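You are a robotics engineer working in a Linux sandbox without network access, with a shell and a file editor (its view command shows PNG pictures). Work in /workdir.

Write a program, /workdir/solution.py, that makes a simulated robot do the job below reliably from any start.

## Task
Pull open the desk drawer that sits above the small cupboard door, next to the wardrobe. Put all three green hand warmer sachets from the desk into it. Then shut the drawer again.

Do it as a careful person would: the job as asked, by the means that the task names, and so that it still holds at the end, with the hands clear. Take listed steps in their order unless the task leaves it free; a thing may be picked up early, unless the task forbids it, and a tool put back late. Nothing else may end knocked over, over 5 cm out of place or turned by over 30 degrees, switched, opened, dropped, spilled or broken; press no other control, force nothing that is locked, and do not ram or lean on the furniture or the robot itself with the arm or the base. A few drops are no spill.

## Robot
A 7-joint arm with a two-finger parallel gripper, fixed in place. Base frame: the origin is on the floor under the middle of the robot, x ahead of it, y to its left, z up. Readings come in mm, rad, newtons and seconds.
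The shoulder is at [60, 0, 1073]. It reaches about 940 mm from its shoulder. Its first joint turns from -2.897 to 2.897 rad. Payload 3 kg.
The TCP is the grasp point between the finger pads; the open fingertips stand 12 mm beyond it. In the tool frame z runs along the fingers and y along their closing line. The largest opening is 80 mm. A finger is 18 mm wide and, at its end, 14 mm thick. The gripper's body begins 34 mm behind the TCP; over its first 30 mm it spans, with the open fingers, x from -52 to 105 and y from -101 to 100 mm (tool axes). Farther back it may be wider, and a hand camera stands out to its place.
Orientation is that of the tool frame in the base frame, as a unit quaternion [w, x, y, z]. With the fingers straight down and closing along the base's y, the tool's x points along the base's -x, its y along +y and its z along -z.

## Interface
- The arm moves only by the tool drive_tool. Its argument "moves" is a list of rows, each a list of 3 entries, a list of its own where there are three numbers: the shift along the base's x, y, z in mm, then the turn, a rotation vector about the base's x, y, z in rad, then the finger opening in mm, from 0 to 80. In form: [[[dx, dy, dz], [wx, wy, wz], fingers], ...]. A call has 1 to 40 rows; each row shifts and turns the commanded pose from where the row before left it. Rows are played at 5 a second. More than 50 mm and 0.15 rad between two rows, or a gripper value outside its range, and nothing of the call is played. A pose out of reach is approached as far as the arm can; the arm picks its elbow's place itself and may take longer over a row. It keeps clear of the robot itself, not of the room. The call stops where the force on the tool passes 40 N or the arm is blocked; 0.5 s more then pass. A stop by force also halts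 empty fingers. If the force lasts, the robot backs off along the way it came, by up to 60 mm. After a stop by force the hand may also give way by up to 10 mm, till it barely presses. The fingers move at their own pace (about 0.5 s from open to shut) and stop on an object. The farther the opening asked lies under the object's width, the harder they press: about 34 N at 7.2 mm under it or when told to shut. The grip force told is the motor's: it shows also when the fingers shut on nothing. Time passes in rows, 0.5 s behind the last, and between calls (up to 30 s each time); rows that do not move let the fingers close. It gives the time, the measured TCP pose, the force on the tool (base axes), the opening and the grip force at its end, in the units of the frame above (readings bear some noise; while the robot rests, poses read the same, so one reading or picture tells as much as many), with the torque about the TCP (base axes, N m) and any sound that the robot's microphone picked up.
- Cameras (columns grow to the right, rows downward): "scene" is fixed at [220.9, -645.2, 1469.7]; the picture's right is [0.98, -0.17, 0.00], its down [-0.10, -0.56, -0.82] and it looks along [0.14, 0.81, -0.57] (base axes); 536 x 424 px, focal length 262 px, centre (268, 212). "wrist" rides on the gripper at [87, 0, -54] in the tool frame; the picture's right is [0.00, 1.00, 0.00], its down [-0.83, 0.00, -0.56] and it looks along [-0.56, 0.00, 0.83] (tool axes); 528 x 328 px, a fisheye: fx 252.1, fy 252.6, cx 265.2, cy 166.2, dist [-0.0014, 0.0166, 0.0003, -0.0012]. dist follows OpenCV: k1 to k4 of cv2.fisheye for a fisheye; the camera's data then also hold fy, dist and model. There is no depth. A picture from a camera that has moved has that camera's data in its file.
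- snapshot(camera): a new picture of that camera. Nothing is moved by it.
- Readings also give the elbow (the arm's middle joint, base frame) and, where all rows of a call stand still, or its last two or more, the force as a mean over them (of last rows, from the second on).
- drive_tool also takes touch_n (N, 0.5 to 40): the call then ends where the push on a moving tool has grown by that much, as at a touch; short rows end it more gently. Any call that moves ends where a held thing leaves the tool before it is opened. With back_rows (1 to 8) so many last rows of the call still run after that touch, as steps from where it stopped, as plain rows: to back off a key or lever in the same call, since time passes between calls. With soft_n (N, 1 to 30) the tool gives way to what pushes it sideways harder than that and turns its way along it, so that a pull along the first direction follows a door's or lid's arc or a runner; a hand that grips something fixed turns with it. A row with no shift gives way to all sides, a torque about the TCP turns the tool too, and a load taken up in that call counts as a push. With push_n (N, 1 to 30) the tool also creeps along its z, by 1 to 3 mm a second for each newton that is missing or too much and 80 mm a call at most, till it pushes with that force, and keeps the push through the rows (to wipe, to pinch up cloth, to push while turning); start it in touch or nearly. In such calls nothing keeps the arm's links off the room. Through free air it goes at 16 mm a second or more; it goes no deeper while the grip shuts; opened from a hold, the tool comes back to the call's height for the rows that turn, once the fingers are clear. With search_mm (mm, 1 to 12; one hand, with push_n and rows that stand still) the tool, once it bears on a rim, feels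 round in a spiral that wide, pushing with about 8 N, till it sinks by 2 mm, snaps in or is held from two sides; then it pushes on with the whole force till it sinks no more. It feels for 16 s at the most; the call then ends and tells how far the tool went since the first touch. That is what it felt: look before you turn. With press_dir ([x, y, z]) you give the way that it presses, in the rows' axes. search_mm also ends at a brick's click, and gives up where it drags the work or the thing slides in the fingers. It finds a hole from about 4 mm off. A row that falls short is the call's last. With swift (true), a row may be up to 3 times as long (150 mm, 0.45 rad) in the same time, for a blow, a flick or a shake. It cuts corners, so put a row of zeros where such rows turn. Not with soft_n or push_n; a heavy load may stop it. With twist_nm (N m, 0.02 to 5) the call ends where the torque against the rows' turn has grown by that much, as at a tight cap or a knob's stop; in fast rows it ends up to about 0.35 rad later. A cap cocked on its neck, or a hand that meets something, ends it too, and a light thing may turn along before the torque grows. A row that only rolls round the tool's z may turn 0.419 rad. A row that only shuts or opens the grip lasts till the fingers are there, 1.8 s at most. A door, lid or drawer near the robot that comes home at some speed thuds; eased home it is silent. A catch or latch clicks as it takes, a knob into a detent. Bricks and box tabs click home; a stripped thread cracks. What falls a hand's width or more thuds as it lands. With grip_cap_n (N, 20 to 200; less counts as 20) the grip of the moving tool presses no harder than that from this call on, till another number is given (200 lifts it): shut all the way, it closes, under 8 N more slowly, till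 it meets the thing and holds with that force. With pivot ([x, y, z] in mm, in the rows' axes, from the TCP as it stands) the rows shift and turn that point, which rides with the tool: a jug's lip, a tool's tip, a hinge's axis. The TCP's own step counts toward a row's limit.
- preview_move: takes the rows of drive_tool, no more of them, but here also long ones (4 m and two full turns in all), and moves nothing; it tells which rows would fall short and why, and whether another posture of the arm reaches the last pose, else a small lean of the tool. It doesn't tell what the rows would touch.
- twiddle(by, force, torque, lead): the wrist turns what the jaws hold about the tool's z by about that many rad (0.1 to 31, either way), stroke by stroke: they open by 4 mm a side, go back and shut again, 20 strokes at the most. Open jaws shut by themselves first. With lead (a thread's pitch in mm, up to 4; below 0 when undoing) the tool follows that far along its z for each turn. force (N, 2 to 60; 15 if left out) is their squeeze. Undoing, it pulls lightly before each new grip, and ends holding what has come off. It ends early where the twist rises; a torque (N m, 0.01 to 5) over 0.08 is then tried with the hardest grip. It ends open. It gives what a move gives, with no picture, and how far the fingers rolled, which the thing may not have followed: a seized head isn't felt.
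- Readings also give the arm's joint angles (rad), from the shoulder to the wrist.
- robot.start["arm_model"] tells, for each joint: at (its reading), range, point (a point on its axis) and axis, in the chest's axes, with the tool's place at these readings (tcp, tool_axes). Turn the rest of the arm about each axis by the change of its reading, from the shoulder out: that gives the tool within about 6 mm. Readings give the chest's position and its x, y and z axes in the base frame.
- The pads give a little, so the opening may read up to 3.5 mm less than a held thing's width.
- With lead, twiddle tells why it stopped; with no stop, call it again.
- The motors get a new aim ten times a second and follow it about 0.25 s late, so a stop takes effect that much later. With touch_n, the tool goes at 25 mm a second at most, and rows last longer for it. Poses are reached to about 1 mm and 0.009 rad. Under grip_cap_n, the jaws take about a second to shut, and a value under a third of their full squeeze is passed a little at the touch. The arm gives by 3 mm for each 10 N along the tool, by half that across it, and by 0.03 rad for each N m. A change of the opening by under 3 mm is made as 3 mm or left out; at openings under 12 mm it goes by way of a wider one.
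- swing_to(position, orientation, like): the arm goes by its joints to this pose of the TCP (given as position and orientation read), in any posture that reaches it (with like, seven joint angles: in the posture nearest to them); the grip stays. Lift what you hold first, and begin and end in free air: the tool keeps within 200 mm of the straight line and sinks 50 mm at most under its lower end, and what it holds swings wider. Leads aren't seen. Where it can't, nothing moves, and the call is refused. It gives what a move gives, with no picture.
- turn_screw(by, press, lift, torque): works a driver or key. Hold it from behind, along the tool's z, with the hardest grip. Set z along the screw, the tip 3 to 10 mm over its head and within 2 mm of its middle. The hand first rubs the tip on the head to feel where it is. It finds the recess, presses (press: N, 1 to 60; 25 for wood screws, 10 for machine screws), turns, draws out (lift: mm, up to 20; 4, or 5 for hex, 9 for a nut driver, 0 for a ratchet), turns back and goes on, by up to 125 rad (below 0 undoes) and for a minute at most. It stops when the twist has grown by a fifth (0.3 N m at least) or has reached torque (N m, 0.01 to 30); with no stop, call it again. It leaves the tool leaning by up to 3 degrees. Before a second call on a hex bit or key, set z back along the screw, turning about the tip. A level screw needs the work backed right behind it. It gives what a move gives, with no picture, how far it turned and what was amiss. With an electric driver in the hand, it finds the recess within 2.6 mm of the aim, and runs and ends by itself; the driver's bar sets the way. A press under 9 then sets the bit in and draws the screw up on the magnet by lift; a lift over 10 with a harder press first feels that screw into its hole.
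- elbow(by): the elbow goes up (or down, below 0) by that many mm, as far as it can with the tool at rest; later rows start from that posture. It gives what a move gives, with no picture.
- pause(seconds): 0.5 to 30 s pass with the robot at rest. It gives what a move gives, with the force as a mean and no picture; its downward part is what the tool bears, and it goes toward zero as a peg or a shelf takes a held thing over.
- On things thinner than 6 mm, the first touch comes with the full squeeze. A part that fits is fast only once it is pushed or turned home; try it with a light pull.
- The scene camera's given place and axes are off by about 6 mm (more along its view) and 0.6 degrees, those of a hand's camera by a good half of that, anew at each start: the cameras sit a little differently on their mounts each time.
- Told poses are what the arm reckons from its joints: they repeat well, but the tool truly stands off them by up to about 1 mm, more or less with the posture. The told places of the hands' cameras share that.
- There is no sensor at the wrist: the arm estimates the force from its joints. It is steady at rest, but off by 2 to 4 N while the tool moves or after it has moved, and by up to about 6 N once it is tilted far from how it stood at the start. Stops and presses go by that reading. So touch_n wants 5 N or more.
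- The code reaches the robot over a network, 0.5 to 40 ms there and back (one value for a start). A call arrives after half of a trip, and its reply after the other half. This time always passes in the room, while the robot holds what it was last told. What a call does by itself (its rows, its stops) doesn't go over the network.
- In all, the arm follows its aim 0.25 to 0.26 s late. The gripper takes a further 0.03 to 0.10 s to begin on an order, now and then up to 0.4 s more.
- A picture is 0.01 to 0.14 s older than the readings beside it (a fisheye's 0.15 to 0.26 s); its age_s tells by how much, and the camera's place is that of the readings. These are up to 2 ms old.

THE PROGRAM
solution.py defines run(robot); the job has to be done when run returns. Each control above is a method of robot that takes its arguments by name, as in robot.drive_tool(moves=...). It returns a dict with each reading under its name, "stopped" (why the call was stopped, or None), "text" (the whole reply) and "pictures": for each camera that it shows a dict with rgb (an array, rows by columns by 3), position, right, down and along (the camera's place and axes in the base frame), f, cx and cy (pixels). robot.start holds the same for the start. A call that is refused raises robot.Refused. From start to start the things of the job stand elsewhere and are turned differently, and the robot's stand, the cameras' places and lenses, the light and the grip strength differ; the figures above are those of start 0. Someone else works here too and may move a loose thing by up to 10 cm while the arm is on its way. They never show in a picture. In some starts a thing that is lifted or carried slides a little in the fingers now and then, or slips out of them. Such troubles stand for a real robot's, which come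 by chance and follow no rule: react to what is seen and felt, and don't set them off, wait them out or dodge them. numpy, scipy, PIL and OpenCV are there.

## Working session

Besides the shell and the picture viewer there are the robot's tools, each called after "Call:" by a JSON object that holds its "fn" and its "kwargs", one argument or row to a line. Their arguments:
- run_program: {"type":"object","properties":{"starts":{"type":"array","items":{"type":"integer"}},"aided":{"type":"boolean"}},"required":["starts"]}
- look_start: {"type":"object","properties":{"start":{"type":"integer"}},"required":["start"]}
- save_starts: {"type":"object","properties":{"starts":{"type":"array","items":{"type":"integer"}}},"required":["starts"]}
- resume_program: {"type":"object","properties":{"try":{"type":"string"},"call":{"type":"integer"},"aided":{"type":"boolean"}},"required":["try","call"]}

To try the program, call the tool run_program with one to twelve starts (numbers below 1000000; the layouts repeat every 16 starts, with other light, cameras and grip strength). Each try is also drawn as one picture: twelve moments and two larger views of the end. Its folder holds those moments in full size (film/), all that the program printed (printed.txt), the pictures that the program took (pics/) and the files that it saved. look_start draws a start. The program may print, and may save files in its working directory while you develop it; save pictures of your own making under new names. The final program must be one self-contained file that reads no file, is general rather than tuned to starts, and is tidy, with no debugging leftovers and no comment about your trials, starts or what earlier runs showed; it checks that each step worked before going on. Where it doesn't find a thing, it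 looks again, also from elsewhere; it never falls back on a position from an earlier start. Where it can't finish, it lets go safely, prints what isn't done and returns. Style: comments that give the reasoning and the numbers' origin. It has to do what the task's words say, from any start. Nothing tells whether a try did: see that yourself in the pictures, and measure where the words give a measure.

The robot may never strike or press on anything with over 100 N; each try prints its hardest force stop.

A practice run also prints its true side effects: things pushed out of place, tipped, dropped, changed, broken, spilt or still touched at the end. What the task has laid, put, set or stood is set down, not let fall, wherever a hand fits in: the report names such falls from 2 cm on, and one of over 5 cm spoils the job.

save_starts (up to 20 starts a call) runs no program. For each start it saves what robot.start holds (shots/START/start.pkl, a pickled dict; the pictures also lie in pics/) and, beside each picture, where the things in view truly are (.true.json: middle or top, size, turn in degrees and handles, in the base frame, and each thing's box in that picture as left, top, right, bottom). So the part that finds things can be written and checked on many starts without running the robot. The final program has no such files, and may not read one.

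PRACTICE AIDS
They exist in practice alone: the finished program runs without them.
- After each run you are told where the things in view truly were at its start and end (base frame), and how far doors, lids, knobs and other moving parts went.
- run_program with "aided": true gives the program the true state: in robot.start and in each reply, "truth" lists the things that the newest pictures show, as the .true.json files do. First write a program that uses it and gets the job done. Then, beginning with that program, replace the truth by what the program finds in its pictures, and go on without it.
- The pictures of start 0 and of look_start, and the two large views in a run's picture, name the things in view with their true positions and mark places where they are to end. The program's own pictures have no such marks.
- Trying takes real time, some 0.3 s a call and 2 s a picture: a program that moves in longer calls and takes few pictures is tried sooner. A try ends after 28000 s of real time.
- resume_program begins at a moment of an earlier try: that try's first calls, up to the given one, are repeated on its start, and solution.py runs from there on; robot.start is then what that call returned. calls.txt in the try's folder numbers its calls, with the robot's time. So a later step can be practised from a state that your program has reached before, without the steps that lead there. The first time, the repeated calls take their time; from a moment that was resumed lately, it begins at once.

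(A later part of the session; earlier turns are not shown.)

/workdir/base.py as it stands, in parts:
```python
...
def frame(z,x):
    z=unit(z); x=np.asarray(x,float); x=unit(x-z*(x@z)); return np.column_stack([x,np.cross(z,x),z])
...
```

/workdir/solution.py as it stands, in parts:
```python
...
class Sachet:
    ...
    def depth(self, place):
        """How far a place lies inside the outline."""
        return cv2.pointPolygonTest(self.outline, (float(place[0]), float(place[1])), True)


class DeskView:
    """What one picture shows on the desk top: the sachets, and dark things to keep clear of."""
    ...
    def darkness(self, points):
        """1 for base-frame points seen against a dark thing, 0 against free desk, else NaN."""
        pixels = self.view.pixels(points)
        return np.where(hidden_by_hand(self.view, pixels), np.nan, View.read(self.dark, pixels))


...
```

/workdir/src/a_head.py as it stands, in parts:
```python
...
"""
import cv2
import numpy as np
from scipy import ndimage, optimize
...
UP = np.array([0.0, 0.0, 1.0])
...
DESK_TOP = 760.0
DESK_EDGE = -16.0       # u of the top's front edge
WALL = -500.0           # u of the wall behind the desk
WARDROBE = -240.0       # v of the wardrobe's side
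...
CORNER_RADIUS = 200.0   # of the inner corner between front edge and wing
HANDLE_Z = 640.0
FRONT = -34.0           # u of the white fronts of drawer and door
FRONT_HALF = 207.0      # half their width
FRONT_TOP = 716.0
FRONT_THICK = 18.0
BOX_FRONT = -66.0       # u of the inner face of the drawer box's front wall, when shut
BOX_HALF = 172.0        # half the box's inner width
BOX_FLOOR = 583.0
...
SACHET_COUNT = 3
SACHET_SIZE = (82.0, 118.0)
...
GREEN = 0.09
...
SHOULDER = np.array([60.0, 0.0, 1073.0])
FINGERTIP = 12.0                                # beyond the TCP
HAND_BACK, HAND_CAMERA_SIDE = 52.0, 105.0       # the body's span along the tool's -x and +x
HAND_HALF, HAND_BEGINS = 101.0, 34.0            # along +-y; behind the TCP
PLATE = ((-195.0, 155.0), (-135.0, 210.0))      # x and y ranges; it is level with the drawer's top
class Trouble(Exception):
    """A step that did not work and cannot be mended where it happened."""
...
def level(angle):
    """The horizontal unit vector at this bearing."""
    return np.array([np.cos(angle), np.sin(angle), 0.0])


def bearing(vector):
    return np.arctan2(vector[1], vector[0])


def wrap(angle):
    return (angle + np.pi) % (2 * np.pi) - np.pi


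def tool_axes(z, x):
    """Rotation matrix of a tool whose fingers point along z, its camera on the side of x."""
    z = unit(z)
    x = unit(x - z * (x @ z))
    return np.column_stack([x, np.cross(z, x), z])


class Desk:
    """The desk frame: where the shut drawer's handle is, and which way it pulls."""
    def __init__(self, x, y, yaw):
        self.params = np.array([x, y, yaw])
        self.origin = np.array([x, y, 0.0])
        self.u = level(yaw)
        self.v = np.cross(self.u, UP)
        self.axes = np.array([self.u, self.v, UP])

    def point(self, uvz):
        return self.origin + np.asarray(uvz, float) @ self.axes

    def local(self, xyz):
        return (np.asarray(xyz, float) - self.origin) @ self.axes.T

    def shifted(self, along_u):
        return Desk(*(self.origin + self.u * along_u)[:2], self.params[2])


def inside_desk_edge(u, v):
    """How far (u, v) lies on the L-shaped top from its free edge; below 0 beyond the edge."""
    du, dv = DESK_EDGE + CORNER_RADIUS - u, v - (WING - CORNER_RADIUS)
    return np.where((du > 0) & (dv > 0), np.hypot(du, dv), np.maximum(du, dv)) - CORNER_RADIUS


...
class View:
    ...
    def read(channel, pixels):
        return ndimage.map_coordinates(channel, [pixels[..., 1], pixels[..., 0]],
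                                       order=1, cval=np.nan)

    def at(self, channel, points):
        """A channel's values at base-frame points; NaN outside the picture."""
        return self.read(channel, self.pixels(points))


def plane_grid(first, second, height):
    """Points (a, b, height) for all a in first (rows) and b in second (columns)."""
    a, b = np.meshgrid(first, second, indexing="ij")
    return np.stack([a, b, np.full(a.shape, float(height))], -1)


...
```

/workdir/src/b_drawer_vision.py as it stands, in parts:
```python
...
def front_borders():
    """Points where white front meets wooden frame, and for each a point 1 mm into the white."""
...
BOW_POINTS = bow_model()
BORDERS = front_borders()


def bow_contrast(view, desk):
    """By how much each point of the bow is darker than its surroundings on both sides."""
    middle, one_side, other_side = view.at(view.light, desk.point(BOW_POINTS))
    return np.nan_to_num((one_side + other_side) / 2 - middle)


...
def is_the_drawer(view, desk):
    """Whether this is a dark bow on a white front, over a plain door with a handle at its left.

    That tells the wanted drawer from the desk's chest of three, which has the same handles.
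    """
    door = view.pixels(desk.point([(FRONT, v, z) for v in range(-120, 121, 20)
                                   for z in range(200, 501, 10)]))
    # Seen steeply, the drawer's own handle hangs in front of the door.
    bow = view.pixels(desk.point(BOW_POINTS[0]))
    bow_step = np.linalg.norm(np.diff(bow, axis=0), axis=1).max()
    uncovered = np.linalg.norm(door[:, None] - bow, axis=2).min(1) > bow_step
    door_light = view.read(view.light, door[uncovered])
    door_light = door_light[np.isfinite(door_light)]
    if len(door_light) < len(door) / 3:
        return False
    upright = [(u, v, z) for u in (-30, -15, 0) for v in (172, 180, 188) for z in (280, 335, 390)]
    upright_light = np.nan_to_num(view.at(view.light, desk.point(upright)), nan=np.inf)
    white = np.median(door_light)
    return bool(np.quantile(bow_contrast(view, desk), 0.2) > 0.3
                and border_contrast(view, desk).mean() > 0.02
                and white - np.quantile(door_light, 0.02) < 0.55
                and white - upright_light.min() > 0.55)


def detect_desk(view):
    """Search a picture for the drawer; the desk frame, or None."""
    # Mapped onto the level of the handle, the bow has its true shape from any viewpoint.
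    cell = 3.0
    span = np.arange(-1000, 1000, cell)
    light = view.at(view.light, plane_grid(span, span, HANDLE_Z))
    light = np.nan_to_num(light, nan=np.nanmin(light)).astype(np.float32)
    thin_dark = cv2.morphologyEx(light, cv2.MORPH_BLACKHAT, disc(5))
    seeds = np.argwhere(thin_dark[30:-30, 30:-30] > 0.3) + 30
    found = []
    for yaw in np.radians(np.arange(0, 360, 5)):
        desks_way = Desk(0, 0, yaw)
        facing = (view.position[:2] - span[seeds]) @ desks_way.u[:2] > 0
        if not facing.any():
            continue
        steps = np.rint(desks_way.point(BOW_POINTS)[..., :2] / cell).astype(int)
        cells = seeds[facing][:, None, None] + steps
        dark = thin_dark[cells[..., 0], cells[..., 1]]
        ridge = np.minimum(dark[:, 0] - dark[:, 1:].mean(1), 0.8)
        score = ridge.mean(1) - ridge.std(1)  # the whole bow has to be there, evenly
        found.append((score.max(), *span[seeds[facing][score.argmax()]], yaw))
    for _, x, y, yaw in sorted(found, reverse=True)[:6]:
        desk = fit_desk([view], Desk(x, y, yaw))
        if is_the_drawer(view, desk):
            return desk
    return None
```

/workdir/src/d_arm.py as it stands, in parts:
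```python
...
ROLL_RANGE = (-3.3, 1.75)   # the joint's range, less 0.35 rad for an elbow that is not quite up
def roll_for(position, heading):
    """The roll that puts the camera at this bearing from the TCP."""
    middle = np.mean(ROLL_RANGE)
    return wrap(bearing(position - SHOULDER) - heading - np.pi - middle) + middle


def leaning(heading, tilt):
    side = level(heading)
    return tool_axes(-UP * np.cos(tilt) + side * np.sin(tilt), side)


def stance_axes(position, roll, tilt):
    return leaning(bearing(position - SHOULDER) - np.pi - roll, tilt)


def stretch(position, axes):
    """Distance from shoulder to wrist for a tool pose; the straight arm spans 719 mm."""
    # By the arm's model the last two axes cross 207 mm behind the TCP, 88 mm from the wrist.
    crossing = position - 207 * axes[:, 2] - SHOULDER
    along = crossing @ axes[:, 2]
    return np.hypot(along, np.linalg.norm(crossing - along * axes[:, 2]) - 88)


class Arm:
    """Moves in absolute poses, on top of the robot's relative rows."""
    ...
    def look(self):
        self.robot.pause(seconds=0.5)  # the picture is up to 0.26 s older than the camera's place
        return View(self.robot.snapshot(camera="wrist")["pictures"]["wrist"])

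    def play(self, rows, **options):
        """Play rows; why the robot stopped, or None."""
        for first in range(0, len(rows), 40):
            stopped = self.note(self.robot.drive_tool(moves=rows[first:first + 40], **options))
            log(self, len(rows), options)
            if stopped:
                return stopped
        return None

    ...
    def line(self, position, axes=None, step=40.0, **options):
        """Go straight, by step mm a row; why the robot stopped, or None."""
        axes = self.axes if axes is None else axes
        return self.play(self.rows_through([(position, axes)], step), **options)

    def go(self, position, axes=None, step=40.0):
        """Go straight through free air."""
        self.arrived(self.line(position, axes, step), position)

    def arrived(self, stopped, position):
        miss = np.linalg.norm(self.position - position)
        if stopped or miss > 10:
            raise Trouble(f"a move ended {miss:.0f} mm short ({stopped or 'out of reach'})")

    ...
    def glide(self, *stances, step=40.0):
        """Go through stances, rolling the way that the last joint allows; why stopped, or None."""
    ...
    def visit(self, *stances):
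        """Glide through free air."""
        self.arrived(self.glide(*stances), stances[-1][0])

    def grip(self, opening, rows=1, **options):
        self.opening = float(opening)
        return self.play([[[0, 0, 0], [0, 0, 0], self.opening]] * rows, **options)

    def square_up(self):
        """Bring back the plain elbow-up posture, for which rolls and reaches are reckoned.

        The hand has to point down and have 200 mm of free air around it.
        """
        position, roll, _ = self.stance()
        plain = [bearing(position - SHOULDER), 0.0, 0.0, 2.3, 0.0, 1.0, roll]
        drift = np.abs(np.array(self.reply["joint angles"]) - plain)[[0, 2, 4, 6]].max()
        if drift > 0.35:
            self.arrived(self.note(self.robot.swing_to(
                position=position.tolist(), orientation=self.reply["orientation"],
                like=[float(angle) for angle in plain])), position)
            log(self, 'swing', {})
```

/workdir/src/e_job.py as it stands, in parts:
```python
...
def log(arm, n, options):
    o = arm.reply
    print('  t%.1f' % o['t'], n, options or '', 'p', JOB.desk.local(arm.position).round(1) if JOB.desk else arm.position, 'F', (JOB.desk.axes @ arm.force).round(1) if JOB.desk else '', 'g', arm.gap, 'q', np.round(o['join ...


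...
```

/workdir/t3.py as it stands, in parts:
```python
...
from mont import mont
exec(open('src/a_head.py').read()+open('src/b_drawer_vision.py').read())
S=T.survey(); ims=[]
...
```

View /tmp/m.png

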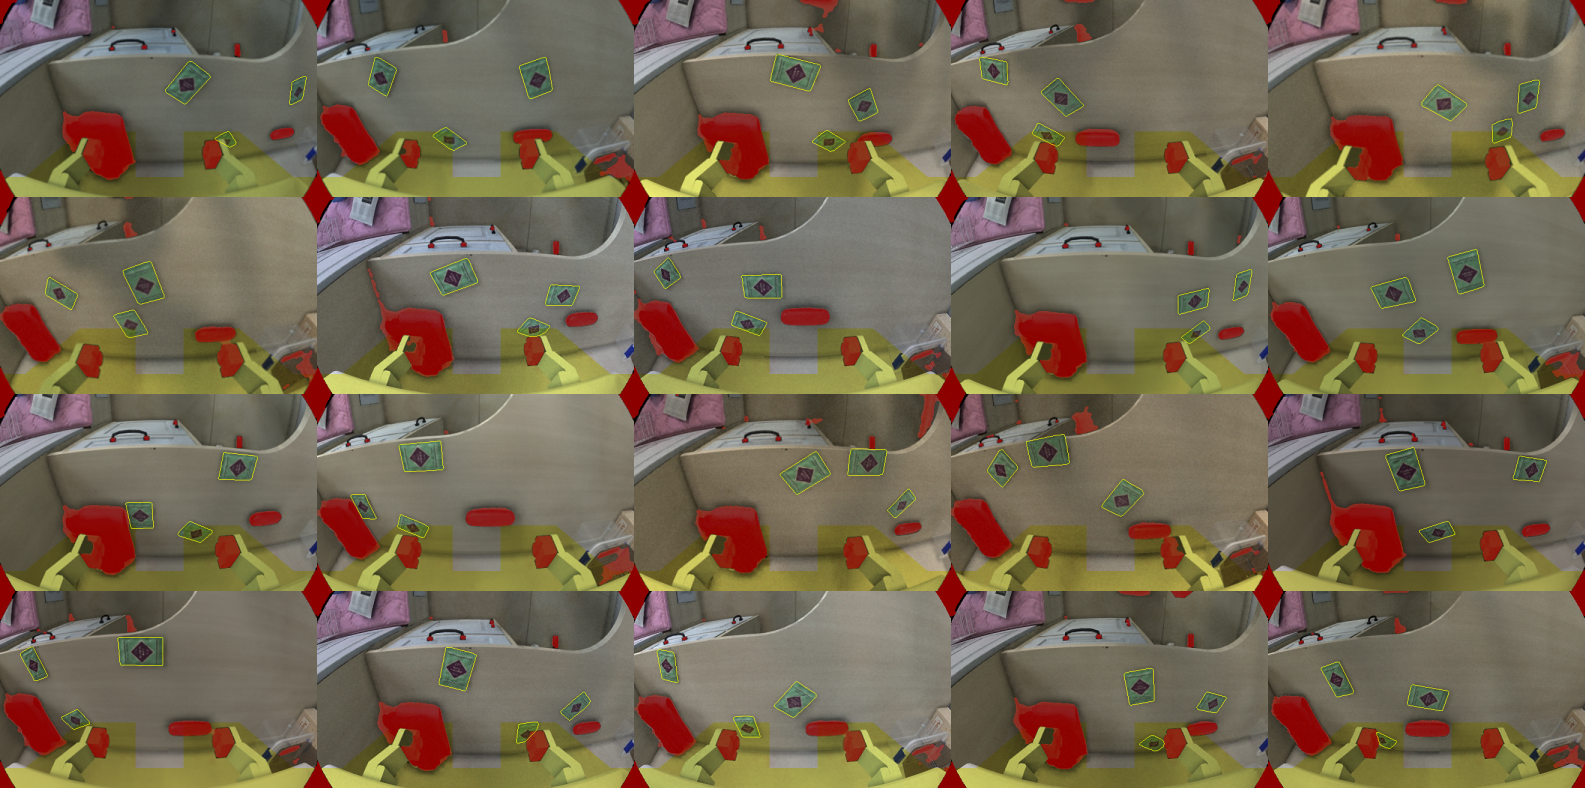

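```bash
cd /workdir && cp -r src src_old && python3 - <<'P'
s=open('src/d_arm.py').read()
s=s.replace("            log(self, len(rows), options)\n","").replace("            log(self, 'swing', {})\n","")
open('src/d_arm.py','w').write(s)
s=open('src/a_head.py').read()
s=s.replace("FRONT_TOP = 716.0\nFRONT_THICK = 18.0\n","").replace("HANDLE_Z = 640.0","HANDLE_Z = 639.0")
open('src/a_head.py','w').write(s)
P
rm src/e_job.py
cat > src/e_drawer.py <<'P'
# ---------------------------------------------------------------- working the drawer

# The hand needs its own length between the desk's edge and the drawer's front wall.
HAND_TRAVEL = HAND_BACK + HAND_CAMERA_SIDE + DESK_EDGE - BOX_FRONT
WANTED_TRAVEL = HAND_TRAVEL + 50.0
CRUISE_Z = 960.0        # an empty hand clears the clothes on the desk (top at 871) by 75 mm
TURNING_PLACE = (50.0, -80.0, 900.0)    # far enough out that the shoulder does not flip over


def upright(desk, u, v, z, tilt=0.0):
    """The stance at a desk-frame point with the camera on the room's side."""
    position = desk.point([u, v, z])
    return position, roll_for(position, bearing(desk.u)), tilt


def find_desk(arm):
    """Look round for the drawer; the desk frame."""

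    def turn_to(angle):
        # Drawn in to 300 mm from the first axis, the hand can circle before the room is known.
        now = bearing(arm.position - SHOULDER)
        arm.visit(*[(SHOULDER + 300 * level(a), 0.0, 0.0)
                    for a in np.linspace(now, angle, 2 + int(abs(angle - now) / 0.3))])

    for angle in (bearing(arm.position - SHOULDER), 0.0, -0.8, 0.8, -1.6, 1.6):
        turn_to(angle)
        far = detect_desk(arm.look())
        if far is None:
            continue
        # From afar the camera's own error makes up to 15 mm; look again from close in front.
        turn_to(bearing(far.point([110, 0, 0]) - SHOULDER))
        for place in ((110, 0, 900), (130, -40, 940), (100, 40, 980)):
            arm.visit(upright(far, *place))
            near = detect_desk(arm.look())
            if near is not None and np.linalg.norm(near.origin - far.origin) < 40:
                return near
    raise Trouble("the drawer was not found")


class Drawer:
    """Opens and shuts the drawer by its handle, and keeps the desk frame."""

    def __init__(self, arm, desk):
        self.arm, self.desk = arm, desk
        self.travel = 0.0       # how far it stands open
        self.sight_bias = 0.0   # the camera's error along u when it sights the handle
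        # The hand's attitude on the handle, its jaws above and below the bar. The body reaches
        # 100 mm above the jaws, so it only clears the desk when nearly level (10 degrees down).
        # Coming 35 degrees from the right keeps the wrist away from the robot's plate and within
        # its joints' ranges; the camera is on the left.
        pitch, slant = np.radians([10, 35])
        ahead = -desk.u * np.cos(pitch) - UP * np.sin(pitch)
        self.axes = tool_axes(ahead * np.cos(slant) + desk.v * np.sin(slant), desk.v)

    def free_travel(self):
        """How far the drawer can come out before its front meets the robot's mounting plate."""
        plate = plane_grid(np.linspace(*PLATE[0], 120), np.linspace(*PLATE[1], 120), 0)
        u, v, _ = self.desk.local(plate.reshape(-1, 3)).T
        return np.min(u[np.abs(v) < FRONT_HALF + 3], initial=np.inf) - FRONT

    def hand_out(self):
        """The TCP's u."""
        return self.desk.local(self.arm.position)[0]

    def go_beside(self, z, step=40.0):
        """Go to a point of the shaft in which the hand sinks and rises, right of the handle."""
        self.arm.go(self.desk.point([self.travel + 50, -80, z]), self.axes, step)

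    def approach(self):
        """Turn the hand level, above the handle."""
        self.arm.visit(upright(self.desk, 110, -40, CRUISE_Z))
        self.arm.opening = 50.0  # 20 mm of room over and under the bar
        self.arm.go(self.desk.point(TURNING_PLACE), self.axes)
        self.go_beside(TURNING_PLACE[2])

    def leave(self):
        """Rise, and turn the hand downward again well above the desk."""
        arm = self.arm
        self.go_beside(TURNING_PLACE[2])
        arm.go(self.desk.point(TURNING_PLACE), self.axes)
        stance = upright(self.desk, 90, -20, CRUISE_Z)
        arm.go(stance[0], stance_axes(*stance))
        arm.visit(upright(self.desk, 20, 150, 1080))
        arm.square_up()

    def sight(self):
        """From above the handle, read how far the drawer stands open; None if it is not seen."""

        def contrast(out, aside):
            return bow_contrast(view, Desk(*self.desk.point([out, aside, 0])[:2], self.desk.yaw))

        for z in (790, 830):
            self.go_beside(z)
            view = self.arm.look()
            out, aside = max(((out, aside) for out in np.arange(-20, self.travel + 40, 2.0)
                              for aside in np.arange(-12, 13, 3.0)),
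                             key=lambda place: contrast(*place).mean())
            out = max(out + np.arange(-2, 2.1, 0.25), key=lambda o: contrast(o, aside).mean())
            if np.quantile(contrast(out, aside), 0.2) > BOW_DARK:
                return out - self.sight_bias
        return None

    def check_travel(self):
        """Sight the handle. The arm's own reading is finer, so it stands unless the bar slipped."""
        seen = self.sight()
        if seen is not None and abs(seen - self.travel) > 3:
            self.travel = max(seen, 0.0)
        return seen is not None

    def feel_front(self):
        """Touch the shut drawer's front and correct the desk frame's depth; the correction."""
        touching = -11.0  # the TCP's u as the upper open fingertip meets the front, by its shape
        self.go_beside(HANDLE_Z + 5)
        self.arm.go(self.desk.point([12, 0, HANDLE_Z]), self.axes, step=25)
        for force in (7, 10):  # a false alarm of the force estimate stops too early
            stopped = self.arm.line(self.desk.point([touching - 14, 0, HANDLE_Z]), self.axes,
                                    step=4, touch_n=force)
            error = self.hand_out() - touching
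            if stopped and abs(error) < 11:
                self.desk = self.desk.shifted(error)
                return error
        raise Trouble("the drawer's front is not where it was seen")

    def take_handle(self):
        """Close on the bar, which lies 4 mm behind the TCP to leave some grip in hand."""
        self.arm.go(self.desk.point([self.travel - 4, 0, HANDLE_Z]), self.axes, step=20)
        self.arm.grip(0, grip_cap_n=200)
        return 7 < self.arm.gap < 15  # the bar is 11 mm thick

    def release_handle(self):
        self.arm.grip(50)
        self.go_beside(HANDLE_Z + 5, step=20)

    def slide_to(self, travel):
        """Draw the held drawer out, or push it in, with a gentle start and end."""
        distance, start = travel - self.travel, self.hand_out()
        part = 0.5 - 0.5 * np.cos(np.linspace(0, np.pi, 5 + int(abs(distance) / 14)))
        rows = [[(self.desk.u * step).tolist(), [0, 0, 0], 0.0]
                for step in np.diff(part) * distance]
        # Giving way sideways makes up for the degree or so by which the runners may be misjudged.
        self.arm.play(rows, soft_n=12)
        self.travel += self.hand_out() - start

    def open(self):
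        room = self.free_travel()
        # Stay 25 mm off the plate where that leaves the hand 10 mm to either side, else 12 mm.
        goal = min(WANTED_TRAVEL, max(room - 25, min(HAND_TRAVEL + 20, room - 12)))
        self.approach()
        seen = self.sight()
        if seen is None:
            raise Trouble("the handle is not in sight")
        self.sight_bias = seen - self.feel_front()
        for attempt in range(4):
            if attempt:
                self.go_beside(HANDLE_Z + 5)
            if self.take_handle():
                self.slide_to(goal)
            self.release_handle()
            self.check_travel()
            if self.travel > goal - 6:
                break
        self.leave()
        if self.travel < HAND_TRAVEL + 8:
            raise Trouble(f"the drawer came out by only {self.travel:.0f} mm")

    def shut(self):
        self.approach()
        self.check_travel()
        for force in (12, 22, 30):  # a catch may want up to 25 N
            self.go_beside(HANDLE_Z + 5)
            if self.take_handle():
                if self.travel > 12:
                    self.slide_to(10)
                # Ease it home until the stop is felt; the aim lies 6 mm beyond that.
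                start = self.hand_out()
                self.arm.line(self.arm.position - self.desk.u * (self.travel + 6),
                              step=2, touch_n=force)
                self.travel = max(self.travel + self.hand_out() - start, 0.0)
            self.release_handle()
            if self.check_travel() and self.travel < 2:
                self.leave()
                return
        raise Trouble("the drawer was not seen to shut")


P
cat > src/f_sachets.py <<'P'
# ---------------------------------------------------------------- moving the sachets

PINCH_OPENING = 54.0    # both fingertips then stand on the sachet, even across its short side
RELEASE_OPENING = 70.0  # lets the fold spring back with room to spare
RELEASE_HEIGHT = 30.0   # of the TCP: the film hangs 14 mm under the fingertips, so it about lands
HOVER = 110.0           # height of the last look at a sachet, above the pinch
SURVEY = ((10, 150, 1110), (10, 480, 1110), (-100, 330, 1040), (120, 600, 1110))
SLOTS = (-52.0, 52.0, 0.0)  # v of the places in the drawer; the hand stays 19 mm off its sides
FLOOR_CELL = 3.0
DRAWER_FLOOR = plane_grid(np.arange(-130, WANTED_TRAVEL + BOX_FRONT, FLOOR_CELL),
                          np.arange(-BOX_HALF, BOX_HALF, FLOOR_CELL), BOX_FLOOR + 4)


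def hand_underside():
    """Tool-frame points on the low parts of the hand, 10 mm outside its outline."""
    body = [(x, y, -HAND_BEGINS) for x in np.linspace(-HAND_BACK - 10, HAND_BACK + 10, 7)
            for y in np.linspace(-HAND_HALF - 10, HAND_HALF + 10, 11)]
    camera = [(x, y, -HAND_BEGINS) for x in (80, 100, HAND_CAMERA_SIDE + 10) for y in (-35, 0, 35)]
    fingers = [(x, side * (PINCH_OPENING / 2 + out), z) for x in (-15, 0, 15) for side in (-1, 1)
               for out, z in ((0, FINGERTIP), (20, FINGERTIP), (35, -15))]
    return np.array(body + camera + fingers)


HAND_UNDERSIDE = hand_underside()


class Pinch:
    """A way to pinch a sachet: where between the fingertips, and how the hand stands."""

    def __init__(self, desk, sachet, place, heading, tilt):
        self.sachet, self.place, self.heading, self.tilt = sachet, place, heading, tilt
        self.axes = leaning(heading, tilt)
        # The TCP when the fingertips' lower edge (9 mm off their middle) is on the sachet.
        lowest = FINGERTIP * self.axes[:, 2] - 9 * np.sign(tilt) * self.axes[:, 0]
        self.position = desk.point([*place, 0]) - FINGERTIP * self.axes[:, 2]
        self.position[2] = DESK_TOP + 3 - lowest[2]
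        self.roll = roll_for(self.position, heading)

    def raised(self, height):
        return self.position + UP * height, self.roll, self.tilt

    def same_attitude(self, other):
        return abs(wrap(self.heading - other.heading)) + abs(self.tilt - other.tilt) < 0.02

    def resembles(self, other):
        return (np.linalg.norm(self.place - other.place) < 15
                and abs(wrap(self.heading - other.heading)) < 0.4)


class Stower:
    """Takes the sachets from the desk into the open drawer."""

    def __init__(self, arm, drawer):
        self.arm, self.desk = arm, drawer.desk
        # Midway between the desk's edge behind the hand and the drawer's wall before its camera.
        self.shaft = (DESK_EDGE + HAND_BACK + drawer.travel + BOX_FRONT - HAND_CAMERA_SIDE) / 2
        self.stowed = 0
        self.film = np.zeros(DRAWER_FLOOR.shape[:2], bool)  # where the drawer's floor is green
        self.desk_views = []    # newest first
        self.tried = []         # pinches made so far

    # ------------------------------------------------------------ looking

    def look_at_desk(self):
        self.desk_views.insert(0, DeskView(self.arm.look(), self.desk))
        return self.desk_views[0].sachets

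    def next_pinch(self):
        """Search the desk from right to left; a pinch on the next sachet, None if there is none."""
        self.arm.opening = 80.0  # the fingers hide least when wide open
        any_seen = False
        for place in SURVEY:
            stance = upright(self.desk, *place, tilt=-0.15)
            if stretch(stance[0], stance_axes(*stance)) > 690:
                continue
            self.arm.visit(stance)
            for sachet in sorted(self.look_at_desk(),
                                 key=lambda s: (not s.whole, np.linalg.norm(s.centre))):
                any_seen = True
                pinch = self.plan_pinch(sachet)
                if pinch is not None:
                    return pinch
        if any_seen:
            raise Trouble("a sachet lies out of reach")
        return None

    def holds_sachet(self):
        """Whether green film, or its purple diamond, shows right at the shut fingertips."""
        view = self.arm.look()
        beside_tips = plane_grid(np.arange(12, 31, 2), np.arange(-12, 13, 2), FINGERTIP)
        colour = view.at(view.greenness, self.arm.position + beside_tips @ self.arm.axes.T)
        return np.mean(np.abs(colour - np.median(view.greenness)) > GREEN) > 0.15

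    def fingers_are_free(self):
        """Whether no film shows on or between the open fingers, which fill these rows."""
        view = self.arm.look()
        row, column = int(view.data["cy"]), int(view.data["cx"])
        between = view.greenness[row + 62:row + 130, column - 130:column + 130]
        return np.mean(between > np.median(view.greenness) + GREEN) < 0.08

    def look_in_drawer(self):
        """Map the film on the drawer's floor, and count a sachet if one has come in."""
        self.arm.visit(upright(self.desk, self.shaft, 0, 880))
        view = self.arm.look()
        green = view.at(view.greenness, self.desk.point(DRAWER_FLOOR))
        film = ndimage.binary_opening(green > np.nanmedian(green) + GREEN)
        # One that lies on top of the others adds little green, but its diamond still shows.
        changed = ndimage.binary_opening(film ^ self.film).sum() * FLOOR_CELL ** 2
        self.stowed += bool(changed > 0.1 * np.prod(SACHET_SIZE))
        self.film = film

    # ------------------------------------------------------------ choosing a pinch

    def in_the_way(self, points):
        """Which base-frame points lie in front of a dark thing, by the newest picture of each."""
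        dark = np.full(points.shape[:-1], np.nan)
        for view in self.desk_views[:4]:
            dark = np.where(np.isnan(dark), view.darkness(points), dark)
        u, v, _ = np.moveaxis(self.desk.local(points), -1, 0)
        return (dark > 0.5) & (inside_desk_edge(u, v) > 10)

    def possible_pinches(self, sachet, first_heading):
        """Pinches that are in reach, each with a cost that grows with its awkwardness."""
        lengthwise = bearing(sachet.lengthwise @ self.desk.axes[:2])
        for heading in first_heading + np.radians(np.arange(0, 360, 15)):
            side = self.desk.axes[:2] @ level(heading)
            jaw = np.array([-side[1], side[0]])
            # Off the middle, the longer end is to lie under the camera, where the drawer has room.
            for back, aside in itertools.product((8, 20, 32, 44, -8), (0, -12, 12)):
                place = sachet.centre - back * side + aside * jaw
                tips = np.array([place + way * (PINCH_OPENING / 2 + 3) * jaw for way in (-1, 1)])
                if sachet.depth(place) < 8 or inside_desk_edge(*tips.T).min() < 12:
                    continue
                footing = min(sachet.depth(tip) for tip in tips)
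                # Leaning adds reach. The body's heel stays 10 mm off the desk up to 36 degrees.
                for tilt in np.radians([0, 12, 24, 30, 36]):
                    pinch = Pinch(self.desk, sachet, place, heading, tilt)
                    span = max(stretch(pinch.position + UP * h, pinch.axes) for h in (0, HOVER))
                    if span > 708 or not ROLL_RANGE[0] < pinch.roll < ROLL_RANGE[1]:
                        continue
                    # Jaws across the short side make a neat fold that springs back flat.
                    yield pinch, (2.5 * abs(np.sin(heading - lengthwise))
                                  + (np.hypot(back - 8, aside) / 18) ** 2
                                  + 0.4 * max(8 - footing, 0) + 3 * tilt + 0.25 * abs(pinch.roll)
                                  + 0.06 * max(span - 675, 0)
                                  + 2 * sum(map(pinch.resembles, self.tried)))

    def plan_pinch(self, sachet, current=None):
        """The best pinch that keeps clear of walls and other things, or None.

        A hand that already hovers in the attitude of current keeps it unless much is gained.
        """
        first = current.heading if current else bearing(sachet.lengthwise @ self.desk.axes[:2])
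        options = list(self.possible_pinches(sachet, first))
        if not options:
            return None
        points = np.array([p.position + HAND_UNDERSIDE @ p.axes.T for p, _ in options])
        costs = np.array([cost + (1.5 if current and not p.same_attitude(current) else 0)
                          for p, cost in options]) + 0.6 * self.in_the_way(points).sum(1)
        u, v, _ = np.moveaxis(self.desk.local(points), -1, 0)
        costs[((u < WALL + 15) | (v < WARDROBE + 15)).any(1)] = np.inf
        return options[costs.argmin()][0] if np.isfinite(costs.min()) else None

    def hover(self, pinch):
        """Go over a sachet and look until plan and picture agree; someone may have moved it."""
        arm = self.arm
        arm.opening = PINCH_OPENING
        for _ in range(5):
            goal, (position, roll, tilt) = pinch.raised(HOVER), arm.stance()
            if np.linalg.norm(goal[0] - position) > 40 or abs(goal[1] - roll) > 0.3:
                # Cross at cruising height; the last stretch is straight down.
                arm.visit((at_height(position, max(position[2], CRUISE_Z)), roll, tilt),
                          (at_height(goal[0], CRUISE_Z), *goal[1:]), goal)
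            else:
                arm.visit(goal)
            away, sachet = min(((np.linalg.norm(s.centre - pinch.sachet.centre), s)
                                for s in self.look_at_desk()),
                               key=lambda pair: pair[0], default=(np.inf, None))
            hovered, pinch = pinch, self.plan_pinch(sachet, pinch) if away < 150 else None
            if pinch is None:
                break
            if pinch.same_attitude(hovered) and np.linalg.norm(pinch.place - hovered.place) < 20:
                return pinch
        raise Trouble("no pinch was found on the sachet from close by")

    # ------------------------------------------------------------ handling

    def pick(self, pinch):
        """The sachet is wider than the jaws but soft: press on it and gather up a fold."""
        arm = self.arm
        self.tried.append(pinch)
        arm.go(pinch.position + UP * 22, pinch.axes, step=25)
        unloaded = arm.force[2]  # the force estimate is off by a few newtons
        for force in (6, 8):  # a false alarm stops too early
            arm.line(pinch.position - UP * 8, pinch.axes, step=4, touch_n=force)
            if arm.position[2] < pinch.position[2] + 12:  # even a doubled sachet is thinner
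                break
        else:
            raise Trouble("the hand met something above the sachet")
        # About 8 N make the fingertips drag the film; the lightest grip spares the pad inside.
        press = {"push_n": float(np.clip(8 + unloaded, 4, 14)), "press_dir": [0, 0, -1]}
        arm.grip(PINCH_OPENING, rows=3, **press)
        arm.grip(0, rows=3, grip_cap_n=20, **press)
        arm.line(arm.position + UP * 20, step=7)
        # High enough for the farthest corner, hanging, to pass over the glasses case (40 mm).
        hang = np.linalg.norm(pinch.sachet.outline[:, 0] - pinch.place, axis=1).max()
        arm.line(pinch.position + UP * (hang + 40), pinch.axes, step=20)
        if not self.holds_sachet():
            raise Trouble("the sachet did not come up")

    def carry(self, slot):
        """Bring the held sachet over its place in the drawer; False if it slipped out."""
        arm, desk = self.arm, self.desk
        u, v, z = desk.local(arm.position)
        z = max(z, 880.0)
        # The way leads over the desk and then over the drawer, never over the open floor.
        lane = DESK_EDGE - 90
        way = [(desk.point([lane, v, z]), *arm.stance()[1:]),
               upright(desk, lane, np.clip(v, slot, 80), z), upright(desk, self.shaft, slot, z)]
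        stopped = arm.glide(*way, step=30)
        if not self.holds_sachet():
            return False
        arm.arrived(stopped, way[-1][0])
        return True

    def lay_down(self, slot, height):
        """Lower the held sachet into the drawer and leave it there."""
        arm, desk = self.arm, self.desk
        axes = leaning(desk.yaw, 0.0)
        for v in (slot, slot / 2, 0.0):  # if the hand meets a side wall, try nearer the middle
            arm.line(desk.point([self.shaft, v, DESK_TOP + 30]), axes, step=25)
            low = desk.point([self.shaft, v, BOX_FLOOR + height])
            arm.line(low, axes, step=5, touch_n=8)
            if arm.position[2] < low[2] + 12:
                break
            if not self.holds_sachet():
                return
        else:
            raise Trouble("the hand does not get down into the drawer")
        for opening, wipe in ((RELEASE_OPENING, 0), (80, 8), (80, -8)):
            if wipe:  # film that clings to a finger is stripped off against the floor
                arm.line(low - UP * 10, axes, step=5, touch_n=6)
            arm.grip(opening, rows=3)
            arm.line(arm.position + desk.v * wipe, axes, step=4, touch_n=8)
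            arm.go(low + UP * 75, axes, step=12)
            if self.fingers_are_free():
                return
        raise Trouble("a sachet clings to the fingers")

    def fetch(self, pinch):
        self.pick(self.hover(pinch))
        # Take the barest place. On top of other sachets let go 9 mm higher, so as not to press.
        covered = [self.film[np.abs(DRAWER_FLOOR[..., 1] - slot) < SACHET_SIZE[0] / 2].sum()
                   * FLOOR_CELL ** 2 / np.prod(SACHET_SIZE) for slot in SLOTS]
        slot = SLOTS[np.argmin(np.round(covered, 1))]
        if self.carry(slot):
            self.lay_down(slot, RELEASE_HEIGHT + (9 if min(covered) > 0.2 else 0))
        clear_hand(self.arm, self.desk)
        self.look_in_drawer()  # one that slipped may have landed in it, too

    def stow_all(self):
        """Fetch sachets until the desk shows none; a miss or a slip costs one more round."""
        for _ in range(4 * SACHET_COUNT):
            pinch = self.next_pinch()
            if pinch is None:
                break
            try:
                self.fetch(pinch)
            except Trouble as trouble:
                print(f"Trying again: {trouble}.")
                clear_hand(self.arm, self.desk)
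        else:
            raise Trouble("a sachet is still on the desk")
        if self.stowed < SACHET_COUNT:
            raise Trouble(f"only {self.stowed} sachets were seen to arrive; no more are in sight")


def clear_hand(arm, desk):
    """From any place of a downward hand: set down what it holds, open and rise."""
    u, v, z = desk.local(arm.position)
    if arm.opening == 0 and arm.gap > 0.2:  # empty jaws shut to 0
        ground = DESK_TOP if inside_desk_edge(u, v) > 0 else BOX_FLOOR
        arm.line(at_height(arm.position, min(z, ground + RELEASE_HEIGHT)), step=5, touch_n=8)
    if arm.opening == 0:
        arm.grip(RELEASE_OPENING, rows=3)
    arm.go(at_height(arm.position, max(z, CRUISE_Z)), step=25)


# ---------------------------------------------------------------- the job

def run(robot):
    arm = Arm(robot)
    failures = (Trouble, robot.Refused)

    def attempt(name, step):
        """Do a step. If it fails, say so and free the hand."""
        try:
            step()
            return True
        except failures as trouble:
            print(f"Not done: {name} ({trouble}).")
        try:
            if arm.axes[2, 2] > -0.5:  # only at the handle does the hand lie level
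                drawer.release_handle()
                drawer.leave()
            else:
                clear_hand(arm, drawer.desk)
        except failures as trouble:
            print(f"The hand could not be drawn clear ({trouble}).")
        return False

    try:
        drawer = Drawer(arm, find_desk(arm))
    except failures as trouble:
        print(f"Not done: the whole job ({trouble}).")
        return
    if attempt("opening the drawer, and so the sachets", drawer.open):
        attempt("putting all three sachets in", Stower(arm, drawer).stow_all)
    if drawer.travel > 0:
        attempt("shutting the drawer", drawer.shut)
P
python3 - <<'P'
s=open('/workdir/src/a_head.py').read()
s=s.replace('import cv2\n','import itertools\n\nimport cv2\n',1)
s=s.replace("        self.params = np.array([x, y, yaw])\n","        self.params = np.array([x, y, yaw])\n        self.yaw = yaw\n").replace("self.params[2])","self.yaw)")
s=s.replace('def bearing(vector):','def at_height(position, z):\n    return np.append(position[:2], z)\n\n\ndef bearing(vector):')
open('/workdir/src/a_head.py','w').write(s)
s=open('/workdir/src/b_drawer_vision.py').read()
s=s.replace("BORDERS = front_borders()\n","BORDERS = front_borders()\nBOW_DARK = 0.3  # least contrast of a handle; the black bar on white gives over 1 from close by\n")
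s=s.replace("bow_contrast(view, desk), 0.2) > 0.3","bow_contrast(view, desk), 0.2) > BOW_DARK").replace("30:-30] > 0.3)","30:-30] > BOW_DARK)")
open('/workdir/src/b_drawer_vision.py','w').write(s)
P
cat > dev.py <<'P'


# ================================================================ development only
import builtins, sys
np.set_printoptions(suppress=True, linewidth=200)
def print(*a):
    with open('log.txt', 'a') as f: builtins.print(*a, file=f)
    if not str(a[0]).startswith((' ', '#')): builtins.print(*a)
DEV = {'desk': None}
def after(owner, name, fn):
    old = getattr(owner, name)
    def new(*a, **k):
        r = old(*a, **k); fn(r, *a, **k); return r
    setattr(owner, name, new)
def _note(r, arm, o):
    d = DEV['desk']; f = sys._getframe(2); names = []
    while f and len(names) < 2:
        if f.f_code.co_name not in ('play', 'new', 'line', 'go', 'glide', 'visit', 'grip'): names.append(f.f_code.co_name)
        f = f.f_back
    print('  t%.1f' % o['t'], names[0], 'p', d.local(arm.position).round(1) if d else arm.position, 'F', (d.axes @ arm.force).round(0) if d else '', 'g', arm.gap, 'q', np.round(o['joint angles'], 2), (o['stopped'] or '')[:90], [l[:80] for l in o.get('text', '').split('\n') if 'sound' in l or 'hear' in l] or '')
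after(Arm, 'note', _note)
after(Drawer, '__init__', lambda r, s, a, d: (DEV.update(desk=d), print('# desk', d.params, 'room', s.free_travel())))
after(Drawer, 'feel_front', lambda r, s: (DEV.update(desk=s.desk), print('# felt', r)))
after(Drawer, 'sight', lambda r, s: print('# sight', r, s.travel))
after(Stower, 'look_at_desk', lambda r, s: print('# sachets', [(x.centre.round(), x.whole) for x in r]))
def _plan(p, s, sachet, cur=None):
    if p is None: return print('# plan None')
    pts = (p.position + HAND_UNDERSIDE @ p.axes.T)
    print('# plan', sachet.centre.round(), 'off', (p.place - sachet.centre).round(), 'skew %.0f roll %.2f tilt %.0f stretch %.0f dark %d' % ((np.degrees(p.heading - bearing(sachet.lengthwise @ s.desk.axes[:2])) + 90) % 180 - 90, p.roll, np.degrees(p.tilt), stretch(p.position, p.axes), s.in_the_way(pts).sum()))
after(Stower, 'plan_pinch', _plan)
after(Stower, 'holds_sachet', lambda r, s: print('# holds', r, s.arm.gap))
after(Stower, 'fingers_are_free', lambda r, s: print('# free', r))
after(Stower, 'look_in_drawer', lambda r, s: print('# stowed', s.stowed, 'film %.2f' % (s.film.sum() * 9 / 82 / 118)))
P
cat > build.sh <<'P'
#!/bin/bash
# ./build.sh [final]
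cd /workdir; cat src/[a-f]_*.py > solution.py
[ "$1" = final ] || cat dev.py >> solution.py
python3 -c "import runpy; runpy.run_path('/workdir/solution.py')"; awk 'length>100{print FILENAME": "FNR}' src/*.py
P
./build.sh; tail -3 src/d_arm.py | cat -A | tail -3
```

```text
                like=[float(angle) for angle in plain])), position)$
$
$
```

Call:
{"fn": "run_program", "kwargs": {
  "starts": [38]
}}

```text
start 38: the program ran to its end; ended at 242 s after 145 calls; force stops 0; side effects: none; picture: runs/009_start38/film.png
truly, at the start (base frame, mm): desk drawer middle [425.0, -781.0, 622.0], slid to 0.0 (shut 0.0, open 360.0); hand warmer sachet middle [362.0, -666.0, 763.0], turned 156.0 degrees; hand warmer sachet middle [655.0, -459.0, 763.0], turned -46.0 degrees; hand warmer sachet middle [715.0, -617.0, 763.0], turned 108.0 degrees
truly, at the end (base frame, mm): desk drawer middle [425.0, -781.0, 622.0], slid to -0.0 (shut 0.0, open 360.0)
truly, parts that move: desk drawer slides from 0 (shut) to 360 (open) mm: 0 at the start, 0 to 257.4 on the way, -0 at the end; desk cupboard door turns from 0 (shut) to 88 (open) degrees: 0 at the start, 0 to 0 on the way, 0 at the end
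```

```bash
cd /workdir; grep -v '^  t' runs/009_start38/log.txt | cut -c1-150; grep -E ' (pick|lay_down|carry) ' runs/009_start38/log.txt | tail -18 | cut -c1-150
```

```text
# desk [ 272.7646345  -624.93600735    2.3547294 ] room 518.0879357042705
# sight -0.25 0.0
# felt -4.131333888161096
# sight 257.8686661118389 257.24475651827925
# sachets [(array([-300.,  322.]), True), (array([-146.,  392.]), True), (array([-87.,  37.]), True)]
# plan [-87.  37.] off [3. 7.] skew 0 roll -2.30 tilt 0 stretch 643 dark 0
# sachets [(array([-302.,  318.]), False), (array([-89.,  35.]), True), (array([-119.,  404.]), False)]
# plan [-89.  35.] off [ 7. 19.] skew 0 roll -2.28 tilt 0 stretch 637 dark 0
# holds True 1.9
# holds True 1.6
# free True
# stowed 1 film 0.59
# sachets [(array([-300.,  322.]), True), (array([-147.,  392.]), True)]
# plan [-147.  392.] off [ 2. -8.] skew -15 roll -1.18 tilt 0 stretch 666 dark 2
# sachets [(array([-303.,  319.]), True), (array([-148.,  388.]), True)]
# plan [-148.  388.] off [ 2. -8.] skew -15 roll -1.19 tilt 0 stretch 666 dark 2
# holds True 1.9
# holds True 1.9
# free True
# stowed 2 film 1.09
# sachets [(array([-300.,  322.]), True)]
# plan [-300.  322.] off [ 19. -13.] skew -60 roll -3.19 tilt 36 stretch 701 dark 0
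# sachets [(array([-304.,  320.]), False)]
# plan [-304.  320.] off [ 19. -13.] skew -59 roll -3.20 tilt 36 stretch 705 dark 2
# holds True 1.9
# holds True 1.6
# free True
# stowed 3 film 1.43
# sachets []
# sachets []
# sachets []
# sachets []
# sight 257.8686661118389 257.24475651827925
# sight -7.881333888161096 0.00020719501172727917
  t118.8 lay_down p [ 59.6  51.7 790.3] F [-1. -1.  1.] g 1.9 q [-1.19  0.58 -0.02  2.06  0.03  0.5  -0.43]  
  t126.5 lay_down p [ 60.3  51.5 614.4] F [-0.  0.  3.] g 1.9 q [-1.2   1.02 -0.01  1.83  0.01  0.29 -0.42]  
  t128.1 lay_down p [ 60.4  51.6 614. ] F [-0.  1.  2.] g 70.1 q [-1.2   1.02 -0.01  1.83  0.01  0.29 -0.42]  
  t128.8 lay_down p [ 60.4  51.6 614. ] F [-0.  1.  2.] g 70.1 q [-1.2   1.02 -0.01  1.83  0.01  0.29 -0.42]  
  t130.8 lay_down p [ 61.1  52.1 688.2] F [-0. -0. -1.] g 70.1 q [-1.2   0.83 -0.01  1.96  0.01  0.35 -0.43]  
  t151.7 pick p [-277.4  306.1  800.9] F [-2. -1. -0.] g 53.8 q [-1.01  1.34  0.42  0.9  -0.67  0.36 -2.9 ]  
  t153.9 pick p [-278.8  305.8  777.3] F [-2.  0.  3.] g 53.8 q [-0.99  1.42  0.42  0.81 -0.66  0.36 -2.93] stopped in row 8: the force on the tool ch
  t155.0 pick p [-278.8  305.2  776.9] F [-2. -0.  7.] g 53.8 q [-1.    1.43  0.42  0.81 -0.66  0.36 -2.93]  
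  t158.5 pick p [-279.7  305.   777.1] F [-2.  0.  6.] g 1.9 q [-0.99  1.43  0.42  0.79 -0.65  0.36 -2.94]  
  t159.6 pick p [-277.6  305.4  792. ] F [-0.  1. -1.] g 1.9 q [-1.    1.37  0.41  0.87 -0.67  0.35 -2.91]  
  t161.4 pick p [-278.3  305.7  911. ] F [-0. -1.  1.] g 1.9 q [-1.07  1.11  0.47  1.06 -0.64  0.45 -2.9 ]  
  t171.0 carry p [-78.6  76.9 910.6] F [ 1.  1. -0.] g 1.6 q [-0.92  0.67 -0.22  1.52  0.16  0.96 -0.4 ]  
  t172.5 carry p [ 61.9  53.1 910.7] F [-0.  0.  0.] g 1.6 q [-0.93  0.33 -0.28  2.08  0.13  0.74 -0.51]  
  t175.1 lay_down p [ 60.6  51.3 790.2] F [-0.  0. -0.] g 1.9 q [-0.98  0.59 -0.21  2.06  0.24  0.52 -0.58]  
  t182.5 lay_down p [ 59.6  51.9 624. ] F [0. 1. 1.] g 1.6 q [-1.07  1.01 -0.11  1.84  0.3   0.31 -0.62]  
  t184.0 lay_down p [ 59.6  52.  624. ] F [0. 1. 1.] g 69.8 q [-1.07  1.01 -0.11  1.84  0.3   0.31 -0.62]  
  t184.8 lay_down p [ 59.6  52.  624. ] F [0. 1. 1.] g 69.8 q [-1.07  1.01 -0.11  1.84  0.3   0.31 -0.62]  
  t186.7 lay_down p [ 61.6  50.9 696.9] F [ 0.  1. -1.] g 69.8 q [-1.04  0.81 -0.14  1.97  0.28  0.38 -0.61]  
```

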